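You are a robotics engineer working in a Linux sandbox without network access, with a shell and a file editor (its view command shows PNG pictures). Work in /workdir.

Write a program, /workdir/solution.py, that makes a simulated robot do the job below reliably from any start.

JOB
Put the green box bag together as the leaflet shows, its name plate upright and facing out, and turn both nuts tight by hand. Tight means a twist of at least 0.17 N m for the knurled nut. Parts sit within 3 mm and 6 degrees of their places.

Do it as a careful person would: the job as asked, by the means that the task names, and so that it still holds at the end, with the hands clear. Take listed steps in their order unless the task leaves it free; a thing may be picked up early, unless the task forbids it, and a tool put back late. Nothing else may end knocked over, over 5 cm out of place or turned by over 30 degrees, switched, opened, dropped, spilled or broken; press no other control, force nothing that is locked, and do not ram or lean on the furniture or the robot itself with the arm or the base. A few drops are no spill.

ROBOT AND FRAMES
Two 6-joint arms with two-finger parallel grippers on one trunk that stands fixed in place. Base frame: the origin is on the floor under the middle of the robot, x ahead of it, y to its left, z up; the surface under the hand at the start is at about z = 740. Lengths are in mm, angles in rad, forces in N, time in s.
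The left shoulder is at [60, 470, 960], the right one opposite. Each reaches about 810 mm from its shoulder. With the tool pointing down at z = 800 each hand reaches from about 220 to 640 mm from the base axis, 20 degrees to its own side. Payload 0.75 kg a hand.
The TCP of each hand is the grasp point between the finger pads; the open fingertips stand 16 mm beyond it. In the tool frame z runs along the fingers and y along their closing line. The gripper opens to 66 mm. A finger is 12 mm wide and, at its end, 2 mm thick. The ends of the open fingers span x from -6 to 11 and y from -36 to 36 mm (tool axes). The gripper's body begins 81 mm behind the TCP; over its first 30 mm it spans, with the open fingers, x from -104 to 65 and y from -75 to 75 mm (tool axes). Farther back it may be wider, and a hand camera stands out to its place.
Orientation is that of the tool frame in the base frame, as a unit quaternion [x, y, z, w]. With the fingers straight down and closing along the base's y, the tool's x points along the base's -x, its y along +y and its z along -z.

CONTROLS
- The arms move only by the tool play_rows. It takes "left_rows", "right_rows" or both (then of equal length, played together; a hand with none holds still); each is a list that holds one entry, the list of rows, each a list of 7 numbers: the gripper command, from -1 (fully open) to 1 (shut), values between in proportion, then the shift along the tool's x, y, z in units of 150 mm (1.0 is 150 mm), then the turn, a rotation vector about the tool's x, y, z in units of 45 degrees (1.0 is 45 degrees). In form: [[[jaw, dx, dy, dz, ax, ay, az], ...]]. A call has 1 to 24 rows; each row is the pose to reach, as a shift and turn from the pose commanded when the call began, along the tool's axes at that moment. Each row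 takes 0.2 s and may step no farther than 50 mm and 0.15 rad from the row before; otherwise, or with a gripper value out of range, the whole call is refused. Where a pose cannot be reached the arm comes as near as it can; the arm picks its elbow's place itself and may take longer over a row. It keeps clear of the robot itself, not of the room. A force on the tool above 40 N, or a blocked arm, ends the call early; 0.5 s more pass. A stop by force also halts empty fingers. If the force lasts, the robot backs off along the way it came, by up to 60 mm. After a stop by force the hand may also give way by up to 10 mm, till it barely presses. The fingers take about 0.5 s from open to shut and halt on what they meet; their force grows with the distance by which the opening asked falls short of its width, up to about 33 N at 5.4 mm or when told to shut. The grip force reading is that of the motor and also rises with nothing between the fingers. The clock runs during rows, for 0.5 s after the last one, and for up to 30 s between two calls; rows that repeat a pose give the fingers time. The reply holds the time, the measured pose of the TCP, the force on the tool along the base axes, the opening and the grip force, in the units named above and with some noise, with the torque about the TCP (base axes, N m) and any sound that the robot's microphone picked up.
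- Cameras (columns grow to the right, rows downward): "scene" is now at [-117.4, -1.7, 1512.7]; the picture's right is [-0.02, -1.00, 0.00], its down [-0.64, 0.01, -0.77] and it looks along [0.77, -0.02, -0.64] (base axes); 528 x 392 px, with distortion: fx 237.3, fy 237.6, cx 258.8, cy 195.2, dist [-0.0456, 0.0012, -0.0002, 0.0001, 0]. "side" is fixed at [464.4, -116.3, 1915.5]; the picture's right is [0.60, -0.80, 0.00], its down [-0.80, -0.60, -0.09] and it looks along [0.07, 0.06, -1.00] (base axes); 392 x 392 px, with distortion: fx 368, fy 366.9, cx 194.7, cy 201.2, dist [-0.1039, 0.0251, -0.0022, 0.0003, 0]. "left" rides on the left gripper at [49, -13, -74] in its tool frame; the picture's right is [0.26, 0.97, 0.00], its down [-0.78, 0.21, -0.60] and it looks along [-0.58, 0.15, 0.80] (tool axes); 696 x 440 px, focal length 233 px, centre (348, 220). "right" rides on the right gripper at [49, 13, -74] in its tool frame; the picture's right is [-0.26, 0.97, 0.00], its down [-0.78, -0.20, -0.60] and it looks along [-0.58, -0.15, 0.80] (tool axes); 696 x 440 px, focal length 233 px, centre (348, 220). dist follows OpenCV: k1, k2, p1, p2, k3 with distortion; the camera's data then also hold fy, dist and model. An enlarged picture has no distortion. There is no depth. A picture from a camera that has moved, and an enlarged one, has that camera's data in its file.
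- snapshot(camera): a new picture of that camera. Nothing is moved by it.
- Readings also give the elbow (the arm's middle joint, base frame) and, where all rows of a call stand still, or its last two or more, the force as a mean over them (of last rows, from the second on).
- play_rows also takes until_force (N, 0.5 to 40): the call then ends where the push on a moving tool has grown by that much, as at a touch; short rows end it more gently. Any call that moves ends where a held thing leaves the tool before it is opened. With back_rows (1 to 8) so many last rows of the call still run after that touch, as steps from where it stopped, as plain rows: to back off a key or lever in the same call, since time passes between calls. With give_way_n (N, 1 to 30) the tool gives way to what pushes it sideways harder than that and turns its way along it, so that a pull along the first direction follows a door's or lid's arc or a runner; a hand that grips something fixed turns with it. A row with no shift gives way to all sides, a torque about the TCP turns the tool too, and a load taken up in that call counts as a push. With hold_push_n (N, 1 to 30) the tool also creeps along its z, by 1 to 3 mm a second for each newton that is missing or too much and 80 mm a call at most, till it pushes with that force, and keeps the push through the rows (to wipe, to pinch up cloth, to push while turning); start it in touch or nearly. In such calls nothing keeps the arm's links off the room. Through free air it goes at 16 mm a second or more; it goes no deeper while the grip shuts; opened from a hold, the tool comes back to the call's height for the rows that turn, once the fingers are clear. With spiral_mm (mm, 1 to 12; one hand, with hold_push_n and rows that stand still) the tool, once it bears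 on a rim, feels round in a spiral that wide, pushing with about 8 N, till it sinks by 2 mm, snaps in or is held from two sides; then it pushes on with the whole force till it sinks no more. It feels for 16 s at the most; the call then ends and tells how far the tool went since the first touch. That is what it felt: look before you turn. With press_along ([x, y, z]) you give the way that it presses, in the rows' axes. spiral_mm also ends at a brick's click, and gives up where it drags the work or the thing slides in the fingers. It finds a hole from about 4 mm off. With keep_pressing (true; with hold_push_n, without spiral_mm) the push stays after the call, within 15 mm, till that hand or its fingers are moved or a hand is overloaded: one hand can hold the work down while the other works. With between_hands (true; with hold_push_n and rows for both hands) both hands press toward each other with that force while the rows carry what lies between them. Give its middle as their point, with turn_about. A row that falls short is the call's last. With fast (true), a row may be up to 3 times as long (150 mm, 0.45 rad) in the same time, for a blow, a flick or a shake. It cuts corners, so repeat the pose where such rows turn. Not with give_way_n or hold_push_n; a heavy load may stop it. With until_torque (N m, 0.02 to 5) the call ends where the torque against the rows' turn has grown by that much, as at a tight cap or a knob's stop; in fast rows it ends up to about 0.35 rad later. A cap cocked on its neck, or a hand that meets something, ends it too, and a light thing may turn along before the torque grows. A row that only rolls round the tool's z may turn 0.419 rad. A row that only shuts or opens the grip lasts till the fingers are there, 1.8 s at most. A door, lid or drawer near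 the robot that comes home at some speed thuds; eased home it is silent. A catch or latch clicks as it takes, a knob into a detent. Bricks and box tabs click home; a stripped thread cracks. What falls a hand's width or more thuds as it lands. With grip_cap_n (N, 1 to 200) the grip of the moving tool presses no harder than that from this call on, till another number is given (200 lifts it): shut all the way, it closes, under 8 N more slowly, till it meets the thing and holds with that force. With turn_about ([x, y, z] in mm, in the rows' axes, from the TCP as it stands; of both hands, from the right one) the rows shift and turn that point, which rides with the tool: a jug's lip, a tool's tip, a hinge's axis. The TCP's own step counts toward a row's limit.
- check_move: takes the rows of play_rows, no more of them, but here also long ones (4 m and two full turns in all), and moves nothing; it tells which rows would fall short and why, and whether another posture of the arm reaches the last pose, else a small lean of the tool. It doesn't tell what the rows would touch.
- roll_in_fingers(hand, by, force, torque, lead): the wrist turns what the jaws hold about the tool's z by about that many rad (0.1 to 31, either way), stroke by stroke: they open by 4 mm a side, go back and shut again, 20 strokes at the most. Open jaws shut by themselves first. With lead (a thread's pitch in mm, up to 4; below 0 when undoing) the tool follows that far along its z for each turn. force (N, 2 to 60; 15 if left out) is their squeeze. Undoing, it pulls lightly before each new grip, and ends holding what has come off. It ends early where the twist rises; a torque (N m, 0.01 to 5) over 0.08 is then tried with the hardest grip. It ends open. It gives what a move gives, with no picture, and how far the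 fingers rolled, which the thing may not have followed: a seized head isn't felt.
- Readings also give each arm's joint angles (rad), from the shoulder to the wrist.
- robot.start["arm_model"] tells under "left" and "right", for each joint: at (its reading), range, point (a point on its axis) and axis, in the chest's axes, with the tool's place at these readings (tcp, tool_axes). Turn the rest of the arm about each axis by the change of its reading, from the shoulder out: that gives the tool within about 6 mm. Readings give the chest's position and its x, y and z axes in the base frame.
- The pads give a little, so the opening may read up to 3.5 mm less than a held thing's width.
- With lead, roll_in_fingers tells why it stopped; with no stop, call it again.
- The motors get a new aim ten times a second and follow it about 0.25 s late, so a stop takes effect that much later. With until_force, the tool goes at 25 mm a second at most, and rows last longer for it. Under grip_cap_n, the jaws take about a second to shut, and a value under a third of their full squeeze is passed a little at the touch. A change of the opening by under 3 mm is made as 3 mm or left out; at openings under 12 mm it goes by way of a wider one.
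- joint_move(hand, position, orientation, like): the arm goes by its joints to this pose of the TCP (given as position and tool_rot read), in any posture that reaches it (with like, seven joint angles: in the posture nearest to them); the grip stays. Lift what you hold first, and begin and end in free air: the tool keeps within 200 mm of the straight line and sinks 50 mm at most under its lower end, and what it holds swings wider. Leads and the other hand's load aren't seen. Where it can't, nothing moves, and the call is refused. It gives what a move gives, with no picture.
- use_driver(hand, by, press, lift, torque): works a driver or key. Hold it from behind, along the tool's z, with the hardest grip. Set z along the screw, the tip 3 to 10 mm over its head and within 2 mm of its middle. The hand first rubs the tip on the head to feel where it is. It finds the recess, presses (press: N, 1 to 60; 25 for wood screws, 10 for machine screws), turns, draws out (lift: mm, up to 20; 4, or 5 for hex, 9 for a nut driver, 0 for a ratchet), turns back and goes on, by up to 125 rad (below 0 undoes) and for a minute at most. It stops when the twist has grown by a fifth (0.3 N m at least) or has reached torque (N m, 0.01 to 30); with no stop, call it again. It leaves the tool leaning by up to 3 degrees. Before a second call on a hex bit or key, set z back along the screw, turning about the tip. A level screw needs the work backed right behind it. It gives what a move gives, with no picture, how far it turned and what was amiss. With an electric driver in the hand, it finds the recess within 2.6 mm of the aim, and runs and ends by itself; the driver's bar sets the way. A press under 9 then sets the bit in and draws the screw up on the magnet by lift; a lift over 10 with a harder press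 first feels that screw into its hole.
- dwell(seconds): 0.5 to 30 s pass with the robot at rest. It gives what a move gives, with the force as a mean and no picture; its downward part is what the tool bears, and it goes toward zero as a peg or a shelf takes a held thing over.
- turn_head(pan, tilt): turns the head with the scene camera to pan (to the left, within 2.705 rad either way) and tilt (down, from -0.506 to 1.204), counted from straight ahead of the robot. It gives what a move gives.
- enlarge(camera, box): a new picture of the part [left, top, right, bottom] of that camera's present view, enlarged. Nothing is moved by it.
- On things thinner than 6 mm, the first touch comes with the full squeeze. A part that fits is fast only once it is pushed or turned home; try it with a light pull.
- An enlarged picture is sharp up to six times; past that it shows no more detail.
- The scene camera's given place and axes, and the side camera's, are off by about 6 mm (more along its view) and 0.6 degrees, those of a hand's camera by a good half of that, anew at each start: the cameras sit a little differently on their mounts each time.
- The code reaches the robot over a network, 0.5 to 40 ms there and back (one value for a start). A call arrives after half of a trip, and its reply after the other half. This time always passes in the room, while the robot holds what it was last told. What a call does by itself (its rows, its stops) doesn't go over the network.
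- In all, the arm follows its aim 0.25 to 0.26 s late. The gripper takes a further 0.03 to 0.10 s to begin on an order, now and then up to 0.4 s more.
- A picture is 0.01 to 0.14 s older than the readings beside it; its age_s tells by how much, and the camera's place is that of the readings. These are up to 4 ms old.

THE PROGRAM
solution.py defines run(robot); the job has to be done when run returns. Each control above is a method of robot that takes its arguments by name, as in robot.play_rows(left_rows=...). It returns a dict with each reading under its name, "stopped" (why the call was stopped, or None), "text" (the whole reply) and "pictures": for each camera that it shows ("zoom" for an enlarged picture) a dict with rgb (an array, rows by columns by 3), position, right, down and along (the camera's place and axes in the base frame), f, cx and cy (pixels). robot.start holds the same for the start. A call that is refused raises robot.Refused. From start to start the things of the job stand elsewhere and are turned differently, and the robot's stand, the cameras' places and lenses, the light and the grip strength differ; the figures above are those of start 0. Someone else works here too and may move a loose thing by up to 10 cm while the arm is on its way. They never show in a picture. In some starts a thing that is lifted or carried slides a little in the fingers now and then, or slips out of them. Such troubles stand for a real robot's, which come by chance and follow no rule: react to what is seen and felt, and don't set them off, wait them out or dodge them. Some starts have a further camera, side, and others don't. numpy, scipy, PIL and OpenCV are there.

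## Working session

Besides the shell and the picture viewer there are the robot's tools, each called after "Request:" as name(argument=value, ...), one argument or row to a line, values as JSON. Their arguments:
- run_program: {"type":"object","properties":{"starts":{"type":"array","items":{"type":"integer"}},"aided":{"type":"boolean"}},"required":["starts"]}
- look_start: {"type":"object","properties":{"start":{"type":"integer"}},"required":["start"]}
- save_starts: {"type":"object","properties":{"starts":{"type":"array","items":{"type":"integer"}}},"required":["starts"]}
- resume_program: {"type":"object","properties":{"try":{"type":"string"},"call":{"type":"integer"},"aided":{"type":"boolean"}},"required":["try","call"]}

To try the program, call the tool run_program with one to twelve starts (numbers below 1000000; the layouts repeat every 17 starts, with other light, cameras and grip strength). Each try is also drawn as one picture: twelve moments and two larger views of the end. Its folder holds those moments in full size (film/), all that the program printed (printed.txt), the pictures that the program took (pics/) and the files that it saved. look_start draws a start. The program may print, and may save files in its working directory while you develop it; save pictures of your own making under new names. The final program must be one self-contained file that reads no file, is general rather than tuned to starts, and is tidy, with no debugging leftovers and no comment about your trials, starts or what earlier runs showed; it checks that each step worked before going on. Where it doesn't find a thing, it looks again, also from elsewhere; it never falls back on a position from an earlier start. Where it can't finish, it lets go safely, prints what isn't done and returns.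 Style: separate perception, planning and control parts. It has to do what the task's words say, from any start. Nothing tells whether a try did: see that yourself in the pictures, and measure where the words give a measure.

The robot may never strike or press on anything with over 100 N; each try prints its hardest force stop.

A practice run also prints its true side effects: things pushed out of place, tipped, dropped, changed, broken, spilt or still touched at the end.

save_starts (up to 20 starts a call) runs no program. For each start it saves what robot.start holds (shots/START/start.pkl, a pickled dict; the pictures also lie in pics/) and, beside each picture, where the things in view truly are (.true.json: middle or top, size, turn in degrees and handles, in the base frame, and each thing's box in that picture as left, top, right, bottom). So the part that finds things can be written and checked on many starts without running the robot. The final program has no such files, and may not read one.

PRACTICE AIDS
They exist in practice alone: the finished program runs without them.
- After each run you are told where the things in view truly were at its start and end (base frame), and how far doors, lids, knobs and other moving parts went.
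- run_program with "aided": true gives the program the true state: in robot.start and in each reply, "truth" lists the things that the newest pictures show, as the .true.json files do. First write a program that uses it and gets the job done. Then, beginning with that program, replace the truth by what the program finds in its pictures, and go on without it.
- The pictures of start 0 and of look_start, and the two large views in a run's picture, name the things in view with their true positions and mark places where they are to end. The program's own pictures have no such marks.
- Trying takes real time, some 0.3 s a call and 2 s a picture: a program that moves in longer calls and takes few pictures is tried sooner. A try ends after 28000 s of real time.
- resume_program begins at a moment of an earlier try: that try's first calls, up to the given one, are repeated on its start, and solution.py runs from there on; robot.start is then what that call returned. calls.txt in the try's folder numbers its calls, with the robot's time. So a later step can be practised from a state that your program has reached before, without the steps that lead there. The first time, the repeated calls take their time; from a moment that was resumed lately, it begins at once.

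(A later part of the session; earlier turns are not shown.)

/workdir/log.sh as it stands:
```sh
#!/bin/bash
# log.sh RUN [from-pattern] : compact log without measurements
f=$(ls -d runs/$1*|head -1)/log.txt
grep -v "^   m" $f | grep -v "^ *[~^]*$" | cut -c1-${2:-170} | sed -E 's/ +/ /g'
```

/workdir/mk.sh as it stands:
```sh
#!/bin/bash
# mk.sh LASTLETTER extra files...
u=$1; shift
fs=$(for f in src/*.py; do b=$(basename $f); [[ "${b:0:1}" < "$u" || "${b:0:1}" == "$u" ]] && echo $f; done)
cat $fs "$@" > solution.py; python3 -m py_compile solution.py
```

```bash
cd /workdir && ./mk.sh m exp/devhook.py && cp solution.py /tmp/dev_037.py && cat src/l_hands.py
```

```text
# =============================================================================
# Control: what a hand does with a part
# =============================================================================

HOME = {hand: backward(hand, pose((200, 620 * side, 1050), pointing_down(0.3 * side))) for hand, side in SIDE.items()}
GENTLE_GRIP, TURNING_GRIP, FULL_GRIP = 9, 15, 200


class Hand:
    def __init__(self, link, world, eyes, name):
        self.link, self.world, self.eyes, self.name = link, world, eyes, name
        self.arm, self.part, self.grip = Arm(link, world, name), None, None

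    def at_home(self):
        return np.abs(self.world.joints[self.name] - HOME[self.name]).max() < 0.1

    def park(self):
        if not self.at_home():
            self.arm.travel(self.world.tool_at(self.name, HOME[self.name]))
            self.arm.jump(HOME[self.name])

    def tool_for(self, place):
        """The tool's pose that has the held part at a place."""
        return place @ self.world.relative(self.part, self.name)

    def underside(self):
        """The held part's lower corners, in the tool frame."""
        shape = kind_of(self.part).shape
        return apply(self.world.relative(self.name, self.part), box(*zip(shape.low[:2], shape.high[:2]), (0,)))

    def slip(self):
        """How far (mm, rad) the held part is from where the grip has it."""
        step = step_between(self.grip.tool @ pose(PAD), self.world.relative(self.part, self.name) @ pose(PAD))
        return norm(step[:3]), norm(step[3:])

    def present_grip(self):
        return self.grip.slid_to(self.world.relative(self.part, self.name))

    def see(self, name, also=()):
        if name not in self.eyes.look(self.name, [name], also=also):
            raise Setback(f"the {self.name} hand doesn't see the {name}")

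    def holds(self, grip):
        return max(grip.width - 4.5 - 10 * grip.pinch.soft, 1) < self.arm.gap < grip.width + 2.5

    def is_empty(self):
        return self.arm.gap <= 1

    def check_hold(self):
        if self.is_empty():
            raise Setback(f"the {self.part} has slipped out of the {self.name} hand")
        if self.slip()[1] > 20 * DEG:
            raise Setback(f"the {self.part} isn't held the way that was planned")

    def _check_load(self):
        if not self.is_empty() and self.part != "bag":
            self.eyes.look(self.name, [self.part])
        self.check_hold()

    def _lift(self):
        """How high a part is lifted before it goes anywhere; the bag droops in the fingers."""
        return LIFT + (22 if self.part == "bag" else 4)

    def _note_hold(self, part, grip):
        """The pads have centred the part and squared it up."""
        frame = self.world.relative(self.name, part) @ grip.pinch.frame
        across = frame[:3, 1] * np.sign(frame[1, 1])
        squared = pose(frame[:3, 3] * [1, 0, 1], turn(np.cross(across, Y)) @ frame[:3, :3])
        self.part, self.grip = part, grip
        self.world.put(part, squared @ inverse(grip.pinch.frame), np.full(6, 1e-3), self.name)
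        self.world.shake(part, np.array([1.2, 0.4, 1.0, 0.015, 0.025, 0.015]), self.arm.tool @ pose(PAD))
        if grip.pinch.soft:
            self.world.shapes[part] = lining_shape(round(2 * self.arm.gap + 2) / 2)

    def _watch(self, part, planned):
        """Makes sure that a part is still about where it was planned for."""
        if not self.eyes.look(self.name, [part]):
            self.world.miss(part)
            raise Setback(f"the {self.name} hand doesn't see the {part}")
        step = step_between(planned, self.world.place(part))
        if norm(step[:3]) > 12 or norm(step[3:]) > 20 * DEG:
            raise Setback(f"the {part} isn't where it was")

    def _reach_round(self, part, grip):
        """Brings the open fingers round a part by sight; returns the tool's pose there."""
        world, arm, planned = self.world, self.arm, self.world.place(part)

        def tool(back=0.0):
            return backed(gripping_pose(kind_of(part).shape, world.place(part), grip), back)

        stand_off, along = tool(grip.depth + STAND_OFF), tool()[:3, 2]
        arm.open_to(WIDEST if Surroundings(world, self.name).finger_room(stand_off, WIDEST) > 6 else grip.opening)
        arm.travel(stand_off)
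        self._watch(part, planned)
        arm.open_to(grip.opening)
        for _ in range(3):
            arm.settle(tool(grip.depth + 4), FINGER_TIP[:4], along, 0.8)
            self._watch(part, planned)
            miss = arm.miss(tool(grip.depth + 4), FINGER_TIP[:4], along)[0]
            if miss < 1.2:
                break
        if miss > 3:
            raise Setback(f"the {self.name} hand doesn't get to the {part}")
        arm.sink(tool())
        return tool()

    def take(self, part, grip):
        tool = self._reach_round(part, grip)
        self.arm.shut(GENTLE_GRIP if grip.pinch.soft else FULL_GRIP)
        if not self.holds(grip):
            self.arm.open_to(grip.opening)
            self.withdraw(part)
            self.world.lose(part)
            raise Setback(f"the {self.name} hand gets no proper hold of the {part}")
        self._note_hold(part, grip)
        self.arm.line(raised(tool, self._lift()), pace=6)
        self._check_load()

    def release(self, opening):
        self.arm.open_to(opening)
        self.world.shapes[self.part], self.part = kind_of(self.part).shape, None

    def withdraw(self, part):
        """Rises until the fingers are clear of a part; a finger that is under it is drawn out first."""
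        shape = kind_of(part).shape
        if abs(self.arm.tool[2, 1]) > 0.25:
            self.arm.line(backed(self.arm.tool, depth_in(shape, self.world.relative(part, self.name), self.arm.gap) + 15))
        top = apply(self.world.place(part), shape.hull)[:, 2].max()
        tips = apply(self.arm.tool, fingertips(self.arm.gap))[:, 2].min()
        self.arm.line(raised(self.arm.tool, max(top - tips, 0) + 20))
        self.arm.open_to(WIDEST)

    def set_down(self, goal):
        """Lowers the held part onto the table. Unless it stands upright there, it has to be looked for anew."""
        world, part = self.world, self.part
        self.arm.travel(self.tool_for(raised(goal, self._lift())))
        self._check_load()
        self.arm.settle(self.tool_for(raised(goal, self._lift() - 25)), self.underside(), -UP, 2.0, tries=4)
        self.arm.line(self.tool_for(raised(goal, -1.5)), pace=3)
        place = world.place(part)
        self.release(self.grip.parting)
        if is_upright(goal):
            place = pose((*place[:2, 3], TABLE), rot_z(yaw_of(place)))
        world.put(part, place, spread(2.5, 0.1, 0.1, 1.5))
        self.withdraw(part)
        if not is_upright(goal) or not self.eyes.look(self.name, [part]):
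            world.lose(part)

    def _point_at(self, tool):
        """Brings the shut fingertips to just above a pose."""
        self.arm.shut(GENTLE_GRIP)
        self.arm.travel(raised(tool, 45))
        self.arm.settle(raised(tool, 25), FINGER_TIP[:4], -UP, 1.0, tries=5)
        self.arm.sink(raised(tool, 5))

    def press_on(self, part, force):
        """Presses on a part's top, and stays there."""
        touch = pressing_pose(self.world, self.name, part, apply(self.world.place(part), fit_of(part).top))
        if not touch.hand:
            raise Setback(f"the {self.name} hand has no room to press on the {part}")
        self._point_at(touch.goal)
        if not self.arm.press(force, touch.goal[2, 3]):
            raise Setback(f"the {self.name} hand doesn't meet the {part}")

    def push(self, part, tool, way):
        """Pushes a part over the table with shut fingertips. Where it ends has to be looked for."""
        self._point_at(tool)
        self.arm.rise(-5, 3)
        self.arm.move_by(way, 5)
        self.arm.move_by(45 * UP - 8 * unit(way), 8)
        self.world.lose(part)
        self.arm.open_to(WIDEST)
        self.park()

    def steady_bag(self, nut):
        """Takes hold of the bag by its handle, on the side that is far from a nut."""
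        cost, tool = steadying_pose(self.world, self.name, nut)
        if cost == np.inf:
            raise Setback(f"the {self.name} hand has no room to hold the bag")
        aim = inverse(self.world.place("handle")) @ tool
        self.arm.open_to(WIDEST)
        self.arm.travel(raised(tool, 50))
        self.see("handle", also=["bag"])
        self.arm.settle(raised(self.world.place("handle") @ aim, 12), FINGER_TIP[:4], -UP, 1.0, tries=5)
        self.arm.sink(self.world.place("handle") @ aim)
        self.arm.shut(GENTLE_GRIP)
        if not 8 < self.arm.gap < 17:
            raise Setback(f"the {self.name} hand has no proper hold of the handle")

    def back_off(self):
        """After a setback: gets clear of things. A part that has left the fingers counts as lost."""
        if self.part:
            self.arm.let_fingers_settle()
            if not self.is_empty():
                return self.arm.get_clear()
            self.world.lose(self.part)
            self.release(8.0)
        elif self.arm.opening == 0 and not self.is_empty():
            self.arm.open_to(self.arm.gap + 12)
        self.park()
        self.arm.open_to(WIDEST)


# =============================================================================
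# Control: putting a part in
# =============================================================================

class Insertion:
    """Brings the part that a hand holds to its seat."""

    def __init__(self, hand, turned):
        self.hand, self.arm, self.world, self.eyes = hand, hand.arm, hand.world, hand.eyes
        self.part, self.fit, self.turned = hand.part, fit_of(hand.part), turned

    def tool(self, height):
        return self.hand.tool_for(raised(seat_of(self.world, self.part), height) @ self.turned)

    def height(self):
        """How far the held part is above its seat."""
        return apply(inverse(seat_of(self.world, self.part)) @ self.arm.tool, self.hand.underside())[:, 2].mean()

    def _look(self):
        """Measures the held part and what it goes into; returns what was seen."""
        shape = kind_of(self.part).shape
        mouth = apply(raised(seat_of(self.world, self.part), self.fit.entry),
                      box(*zip(shape.low[:2] - 15, shape.high[:2] + 15), (0,)))
        points = np.vstack([self.eyes.outline([self.part]), mouth])
        names = list(dict.fromkeys(["bag", *self.fit.hosts, self.part]))
        return self.eyes.look("scene", names, points) | self.eyes.look(self.hand.name, names, points)

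    def sight(self):
        self.hand.check_hold()
        seen = self._look()
        self.hand.check_hold()
        if "bag" not in seen:
            self.world.miss("bag")
        if not {self.part, "bag"} <= seen:
            raise Setback(f"the {self.part} and the bag are not both in sight")

    def line_up(self, stages):
        """Brings the held part to the first of some tool poses by sight, coming in toward the second."""
        for _ in range(4):
            start, end = stages()[:2]
            along = unit(step_between(start, end)[:3])
            self.arm.settle(start, self.hand.underside(), along, 0.6)
            self.sight()
            across, short = self.arm.miss(stages()[0], self.hand.underside(), along)
            if across < 0.9 and short < 1.6:
                break
        if across > 3:
            raise Setback(f"the {self.part} can't be lined up with its place")

    def after_touch(self):
        self.world.shake("bag", spread(0.8, 0, 0, 0.3))
        self.world.shake(self.part, np.array([0.3, 0.1, 0.3, 0.005, 0.015, 0.005]), self.arm.tool @ pose(PAD))

    def _stages(self, corner):
        seat = seat_of(self.world, self.part)
        return [self.hand.tool_for(seat @ stage) for stage in lead_in(self.part, self.turned, corner)]

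    def _steadiness(self, corner):
        """A stroke is steadiest when the shoulder keeps sinking and the elbow is well bent."""
        first, last = (self.world.joints_for(self.hand.name, tool) for tool in self._stages(corner)[:2])
        return (np.clip((last[1] - first[1]) / 0.01, -1, 0.5) + 2 * min(first[2], 1.0)
                + 20 * min(room_in_joints(first), room_in_joints(last), 0.05))

    def _sinks_to(self, tool, pace, slack):
        self.arm.line(tool, pace=pace)
        corners = self.hand.underside()
        return (apply(self.arm.tool, corners) - apply(tool, corners))[:, 2].mean() < slack

    def _engage(self):
        """Brings the part a little way in; tells whether it went."""
        corner = max(box(BOTH, BOTH, (0,))[:, :2], key=self._steadiness)
        self.line_up(lambda: self._stages(corner))
        went = all(self._sinks_to(tool, 1.5, 4.0) for tool in self._stages(corner)[1:])
        self.after_touch()
        if went:
            self.sight()
        return went and self.height() < lead_in(self.part, self.turned, corner)[-1][2, 3] + 4.5

    def _slide_home(self):
        """Takes the part down as far as the fingers have room; tells whether it went."""
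        last = Planner(self.world, self.part).release_height(self.hand.name, self.tool(0), self.hand.grip.parting)
        last = self.fit.entry / 3 if last is None else last
        heights = np.arange(last, max(self.fit.entry - 25, last + 1), 22)[::-1]
        return all(self._sinks_to(self.tool(height), 5, 6.0) for height in heights)

    def run(self):
        hand = self.hand
        self.arm.travel(self.tool(self.fit.entry + 20))
        for _ in range(4):
            self.sight()
            if self._engage() and self._slide_home():
                hand.release(hand.grip.parting)
                self.world.put(self.part, SEATS[self.part], spread(0.7, 1.5, 0.7, 0.5), "bag")
                return hand.withdraw(self.part)
            self.after_touch()
            self.arm.line(self.tool(self.fit.entry + 15))
        raise Setback(f"the {self.part} doesn't go in")


# =============================================================================
# Control: the nuts
# =============================================================================

STROKE, NUT_OPENING = 5.6, 37.0
STROKE_SINKS = THREAD_PITCH * STROKE / (2 * np.pi)
SNUG, ENOUGH_TWIST, TIGHT = 0.08, 0.22, 0.34  # N m as read, of which about 0.03 is the wrist's own friction


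def wound_back(world, hand, tool):
    """The turn about the upright that puts the wrist, with the tool pointing down, at the start of a stroke."""
    return pose(axes=rot_z(STROKE / 2 - SIDE[hand] * world.joints_for(hand, tool)[5]))


class ThreadStart(Insertion):
    """Sets the nut that a hand holds on its stud, and gives it its first turn."""

    def _takes(self):
        self.line_up(lambda: [self.tool(self.fit.entry + 3), self.tool(0)])
        self.arm.line(self.tool(self.fit.entry - 4), pace=1.5)
        turned = self.height() < self.fit.entry - 0.3 and self.arm.roll(STROKE, STROKE_SINKS, until_torque=SNUG)
        self.after_touch()
        self.hand.check_hold()
        return turned and {self.part, "bag"} <= self._look() and self.height() < self.fit.entry - 1.3

    def run(self):
        self.turned = self.turned @ wound_back(self.world, self.hand.name, self.tool(0))
        self.arm.travel(self.tool(self.fit.entry + 20))
        for _ in range(3):
            self.sight()
            if self._takes():
                height = self.height()
                self.arm.rise(3)
                self.hand.release(NUT_OPENING)
                return self.world.put(self.part, raised(SEATS[self.part], height), spread(0.3, 1, 0.3, 0.1), "bag")
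            self.arm.roll(self.arm.rolled_to(-STROKE / 2), -STROKE_SINKS)
            self.arm.line(self.tool(self.fit.entry + 15))
        raise Setback(f"the thread doesn't take the {self.part}")


class NutTurning:
    """Turns a nut that is on its stud."""

    def __init__(self, hand, nut):
        self.hand, self.nut, self.arm, self.world = hand, nut, hand.arm, hand.world
        self.light, self.firm = (Grip(kind_of(nut).shape, kind_of(nut).pinches[0], 0.0, False, on_axis)
                                 for on_axis in (True, False))

    def _tool(self, grip):
        place = self.world.place(self.nut)
        return place @ wound_back(self.world, self.hand.name, place @ grip.tool) @ grip.tool

    def _look(self):
        """Brass hardly shows on brass; the nut's place also follows from the parts round it."""
        self.world.shake("bag", spread(1.5, 0, 0, 0.7))
        near = [self.nut.replace("nut", "washer"), "handle", "rim"]
        if not self.hand.eyes.look(self.hand.name, [self.nut], also=near):
            self.hand.see("bag")

    def _get_round(self, grip):
        """Brings the open fingers down round the nut."""
        self.arm.open_to(NUT_OPENING)
        self.arm.settle(raised(self._tool(grip), 22), FINGER_TIP[:4], -UP, 1.0)
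        self.arm.sink(self._tool(grip))

    def come(self):
        if self.hand.at_home():
            self.arm.travel(raised(self._tool(self.firm), 45))
            self._look()
            self._get_round(self.firm)

    def _take_anew(self, grip, force, aside, deeper):
        """Opens, winds the wrist back, and takes the nut by its knurl, within so much aside and so much deeper."""
        self.arm.open_to(NUT_OPENING)
        self.arm.roll(self.arm.rolled_to(-STROKE / 2), step=0.41)
        for attempt in range(4):
            self._look()
            x, y, z = (inverse(self.arm.tool) @ self._tool(grip))[:3, 3]
            if abs(x) < aside + 0.5 * attempt and abs(y) < 3.5 and -deeper < z < 2.5:
                self.arm.shut(force)
                break
            self._get_round(grip)
        if not self.hand.holds(grip):
            self.world.miss(self.nut)
            raise Setback(f"the {self.hand.name} hand gets no proper hold of the {self.nut}")

    def _let_go(self):
        self.arm.open_to(NUT_OPENING)
        self.hand.withdraw(self.nut)

    def run_down(self):
        """Turns the nut lightly, stroke by stroke, until it bears on its washer."""
        self.come()
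        for _ in range(12):
            self._take_anew(self.light, TURNING_GRIP, 3.0, 5.5)
            free = self.arm.roll(STROKE, STROKE_SINKS, until_torque=SNUG)
            self.world.local[self.nut] = raised(self.world.local[self.nut], -STROKE_SINKS * (1 if free else 0.5))
            self.world.shake(self.nut, spread(0, 0.4, 0, 0))
            if not free and self.world.local[self.nut][2, 3] < SEATS[self.nut][2, 3] + 2.8:
                return self._let_go()
        raise Setback(f"the {self.nut} doesn't run down")

    def _turn_firmly(self):
        """Turns on in small steps until the nut is tight or the fingers slip; returns the twists on the way."""
        self._take_anew(self.firm, FULL_GRIP, 1.3, 3.8)
        twists, turned = [0.0], 0.0
        while turned < 1.2 and twists[-1] < TIGHT and (max(twists) < ENOUGH_TWIST or twists[-1] > max(twists) - 0.1):
            step = 0.035 if twists[-1] > 0.13 else 0.07
            self.arm.roll(step)
            twists, turned = twists + [self.arm.twist], turned + step
        self.arm.unwind()
        return np.array(twists)

    def tighten(self):
        """The twist may rise and fall before the nut is home, so only a high one is believed at once. A grip that is
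        too weak for that has to give enough twist several times over."""
        stalls = 0
        for _ in range(14):
            twists = self._turn_firmly()
            stalls = stalls + 1 if (twists[1:] + twists[:-1]).max() / 2 >= ENOUGH_TWIST else 0
            if twists[-1] >= TIGHT or stalls == 4:
                return self._let_go()
        raise Setback(f"the {self.nut} doesn't get tight")
```

Request:
run_program(
  starts=[20],
)

```text
start 20: the program ran to its end; ended at 1649 s after 903 calls; force stops 0; side effects: none; picture: runs/037_start20/film.png
truly, at the start (base frame, mm): bag lining middle [599.0, 172.0, 788.0], turned 144.0 degrees; divider middle [393.0, 278.0, 791.0], turned -83.0 degrees; divider middle [401.0, 211.0, 791.0], turned -83.0 degrees; mirror panel middle [410.0, 140.0, 790.0], turned -83.0 degrees; name plate middle [419.0, 72.0, 762.0], turned -83.0 degrees; bag rim middle [416.0, -352.0, 757.0], turned -104.0 degrees; bag handle middle [563.0, -286.0, 776.0], turned -86.0 degrees; leather washer middle [622.0, -232.0, 744.0], turned 41.0 degrees; leather washer middle [319.0, -195.0, 744.0], turned 73.0 degrees; knurled nut middle [263.0, -13.0, 751.0], turned 49.0 degrees; knurled nut middle [317.0, 200.0, 751.0], turned 123.0 degrees; box bag middle [466.0, -100.0, 807.0], turned -90.0 degrees; panel holder middle [406.0, 177.0, 752.0], turned -83.0 degrees; rim rest middle [416.0, -352.0, 747.0], turned -104.0 degrees
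truly, at the end (base frame, mm): bag lining middle [272.0, 14.0, 796.0], turned 89.0 degrees; divider middle [273.0, 48.0, 798.0], turned -1.0 degrees; divider middle [271.0, -20.0, 798.0], turned -1.0 degrees; mirror panel middle [272.0, 13.0, 797.0], turned -91.0 degrees; name plate middle [234.0, 15.0, 825.0], turned -92.0 degrees; bag rim middle [272.0, 15.0, 847.0], turned -91.0 degrees; bag handle middle [272.0, 14.0, 886.0], turned -92.0 degrees; leather washer middle [269.0, -81.0, 860.0], turned 130.0 degrees; leather washer middle [274.0, 109.0, 860.0], turned 150.0 degrees; knurled nut middle [275.0, 109.0, 875.0], turned 167.0 degrees; knurled nut middle [269.0, -80.0, 876.0], turned 1.0 degrees
Setback: the left arm was stopped: stopped in row 8 (left hand): the held thing left the tool; the commanded pose is now the measured one
Done: the bag is put together, and both nuts are tight
```

```bash
cd /workdir && ./log.sh 037_start20 | grep -v "settle\|_sinks_to\|review_table\|move_by\|_take_anew\|SOUND\|likely_spots" | head -120
```

```text
 READ plate scene camera c 8 [0] True
== survey c2-33 9s () t=59 clock 52.5 
 relay c36-36 1s nut 1 picks 165 left lean 5 pinch [ 0. 0. 10.5] w25 cost 0.4 goal [470. 315. 740.] tilt 0 yaw 30
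 take c36-49 0s nut 1 left lean 5 gap 23.8 off [ 0.32 0.09 -0.97 -0.2 0.03 0.01]
 set_down c49-57 1s left F [1.8, -0.1, -2.0]
 take c63-75 1s bag right lean 0 gap 26.4 off [-1.12 -0. 0.08 0. -0.28 0. ]
 set_down c75-82 1s right F [-0.1, -0.4, -1.7]
== bring_bag c33-88 14s () t=175 clock 159.1 
 take c91-103 1s lining left lean 15 gap 50.2 off [-1.26 -4.21 -0.04 2.96 -0.77 -0.51]
== _seating c103-103 0s left lean 15 pinch [ 0. 0. 86.] w61 cost 2.4 goal [0. 0. 0. slip 0.4 3.1
 _engage c106-134 4s True height 77.4
 height_in_bag c143-150 1s lining -1.9
== fit c88-150 10s ('lining',) t=321 clock 279.3 [ 0.13 0.73 -1.9 0.21 -0. 0. ]
 take c153-168 0s divider 1 left lean 0 gap 10.2 off [ 0.04 1.28 -0.69 -0.65 0.15 -0.09]
== _seating c168-168 0s left lean 0 pinch [ 0. 0. 80.] w12 cost 0.1 goal [0. 0. 0.] slip 0.8 0.7
 _engage c171-180 1s True height 77.1
 height_in_bag c190-191 0s divider 1 -0.2
== fit c150-191 6s ('divider 1',) t=410 clock 353.4 [-0.25 0.05 -0.18 -0.39 0.41 0.14]
 take c194-207 0s divider 2 left lean 0 gap 10.2 off [ 0.66 -0.18 -2.02 0.39 0.15 -0.01]
== _seating c207-207 0s left lean 0 pinch [ 0. 0. 80.] w12 cost 0.1 goal [0. 0. 0.] slip 2.1 0.4
 _engage c210-218 1s True height 76.5
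 height_in_bag c228-229 0s divider 2 0.1
== fit c191-229 5s ('divider 2',) t=492 clock 419.3 [ 0.72 0.11 0.13 -0.46 0.5 -0.12]
 take c232-246 0s mirror left lean 0 gap 4.0 off [ 0.97 -0. -1.26 -0.07 0.07 -0.43]
== _seating c246-246 0s left lean 0 pinch [ 0. 0. 78.] w4.9 cost 0.0 goal [0. 0. 0. slip 1.5 0.4
 _engage c249-264 2s True height 74.7
 height_in_bag c273-274 0s mirror 0.7
== fit c229-274 5s ('mirror',) t=585 clock 497.9 [ 0.95 0.34 0.69 -0.54 0.56 0.52]
 take c277-290 0s plate left lean 0 gap 2.6 off [ 0.14 -0.06 -0.37 0.15 -0.16 0.14]
== _seating c290-290 0s left lean 0 pinch [ 0. 0. 27.] w3.5 cost 2.0 goal [0. 0. 0. slip 0.4 0.3
 _engage c293-304 1s True height 19.3
 READ plate scene camera c 312 [0] True
 height_in_bag c311-312 0s plate -0.5
== fit c274-312 3s ('plate',) t=661 clock 561.5 [-0.14 -0.18 -0.51 0.67 -0.28 0.2 ]
 take c315-327 0s rim right lean 0 gap 18.8 off [ 0.16 -0.12 -0.84 0.21 0.26 -0.15]
== _seating c327-327 0s right lean 0 pinch [ 0. 34.5 5.5] w19 cost 0.0 goal [0. 0. slip 0.8 0.4
 _engage c330-341 1s True height 22.1
 height_in_bag c348-349 0s rim 0.6
== fit c312-349 4s ('rim',) t=727 clock 622.2 [-0.67 -1.17 0.6 -0.01 -0. 0.12]
 take c352-364 0s handle right lean 0 gap 13.2 off [ 1.83 0.09 0.23 -0.08 0.01 -0.23]
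== _seating c364-364 0s right lean 0 pinch [ 0. 0. 67.] w13.7 cost 0.0 goal [0. 0. slip 1.8 0.2
 _engage c367-375 1s True height 15.7
 height_in_bag c382-383 0s handle -0.7
== fit c349-383 5s ('handle',) t=791 clock 675.8 [-0.39 0.08 -0.74 0.4 -0.01 -0.03]
 relay c386-386 2s washer 1 picks 224 right lean 0 pinch [0. 0. 6.5] w25 cost 1.1 goal [400. -35. 740.] tilt 0 yaw 75
 take c386-401 0s washer 1 right lean 0 gap 23.1 off [ 0.28 0.03 -1.85 -0.23 0.06 0. ]
 set_down c401-409 1s right F [2.9, 3.5, -2.5]
 take c415-432 0s washer 1 left lean 15 gap 23.1 off [-1.16 -0.06 -1.85 0.11 -0.38 0.06]
== _seating c432-432 0s left lean 15 pinch [0. 0. 6.5] w25 cost 0.5 goal [0. 0. 0. slip 2.1 0.4
 _engage c435-444 1s True height 10.1
 height_in_bag c451-452 0s washer 1 -0.3
== fit c383-452 10s ('washer 1',) t=915 clock 793.8 [ 0.39 -0.02 -0.26 0.16 0.04 -0. ]
 take c455-468 0s washer 2 right lean 15 gap 23.8 off [ 0.74 0.04 -1.29 -0.15 0.06 -0.03]
== _seating c468-468 0s right lean 15 pinch [0. 0. 6.5] w25 cost 0.4 goal [0. 0. 0 slip 1.5 0.2
 _engage c473-482 1s True height 9.6
 height_in_bag c489-490 0s washer 2 -0.0
== fit c452-490 10s ('washer 2',) t=999 clock 866.9 [-0.08 -0.07 -0.03 0.28 0.05 -0. ]
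 STOP 504 play_rows stopped in row 8 (left hand): the held thing left the tool; the commanded pose is now the measured one
Setback: the left arm was stopped: stopped in row 8 (left hand): the held thing left the tool; the commanded pose is now the measured one
 height_in_bag c514-515 0s nut 1 None
 identify c541-541 6s nut 1 True [546. 311. 740.] tilt 0 yaw 0 unread {'divider 1', 'divider 2'} m1.96 e0.96 t3 | m1.96 e0.96 t0 | m1.95 e0.96 t2
 take c541-555 0s nut 1 left lean 0 gap 23.8 off [ 0.28 0.1 -1.13 -0.26 0.12 0.01]
== _seating c555-555 0s left lean 0 pinch [ 0. 0. 10.5] w25 cost 0.1 goal [0. 0. slip 1.2 0.3
 _takes c559-567 0s True height 6.2
 STOP 615 play_rows stopped in row 12 (left hand): the torque grew by the amount asked; the commanded pose is now the measured one
== fit c511-622 19s ('nut 1',) t=1498 clock 1161.8 [ 0.24 -0.51 1.29 0.09 0.01 -0. ]
 relay c625-625 4s nut 2 picks 141 left lean 20 pinch [ 0. 0. 10.5] w25 cost 3.1 goal [400. -35. 740.] tilt 0 yaw 30
 take c625-637 0s nut 2 left lean 20 gap 23.4 off [-0.16 -0.15 -0.85 -0.11 -0.45 -0.05]
 set_down c637-647 1s left F [2.2, -1.4, -2.6]
 take c653-666 0s nut 2 right lean 0 gap 22.4 off [-1.87 -0.11 -2.69 0.03 -0.01 0.03]
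== _seating c666-666 0s right lean 0 pinch [ 0. 0. 10.5] w25 cost 0.2 goal [0. 0. slip 3.3 0.0
 _takes c670-678 0s True height 5.9
 STOP 726 play_rows stopped in row 17 (right hand): the torque grew by the amount asked; the commanded pose is now the measured one
== fit c622-733 14s ('nut 2',) t=2194 clock 1408.6 [-0.06 -0.21 2.05 0.08 -0.19 -0. ]
 steady_bag c743-751 0s right F [0.9, -0.4, -0.9]
 _turn_firmly c751-774 0s in hand [ 1.25 -4.93 17.68] gap 23.8 0 3 1 -1 1 3 8 2 5 1 0 5 -2 3 0 5 8 10 4
 _turn_firmly c774-802 1s in hand [ 0.36 -2.72 19.86] gap 23.1 0 3 1 6 5 7 4 8 6 3 2 8 8 8 12 7 13 10 13
 _turn_firmly c802-813 0s in hand [ 4.16 2.81 19.93] gap 23.8 0 31 24 26 23 24 21
 _turn_firmly c813-821 0s in hand [ 3.97 1. 19.47] gap 23.8 0 29 33 21
 _turn_firmly c821-832 0s in hand [ 4.06 0.02 19.36] gap 23.8 0 31 30 30 22 27 35
== tighten c733-846 3s ('nut 1',) t=2716 clock 1545.3 [ 0.19 -0.53 0.98 0.04 -0.04 0. ]
 steady_bag c856-865 0s left F [0.4, 0.8, 0.9]
 _turn_firmly c865-889 1s in hand [ 8.3 1.07 20.01] gap 23.1 0 10 12 7 18 21 23 25 25 28 38
== tighten c846-903 2s ('nut 2',) t=2970 clock 1648.9 [-0.14 0.06 0.37 0.04 -0.24 -0. ]
Done: the bag is put together, and both nuts are tight
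```

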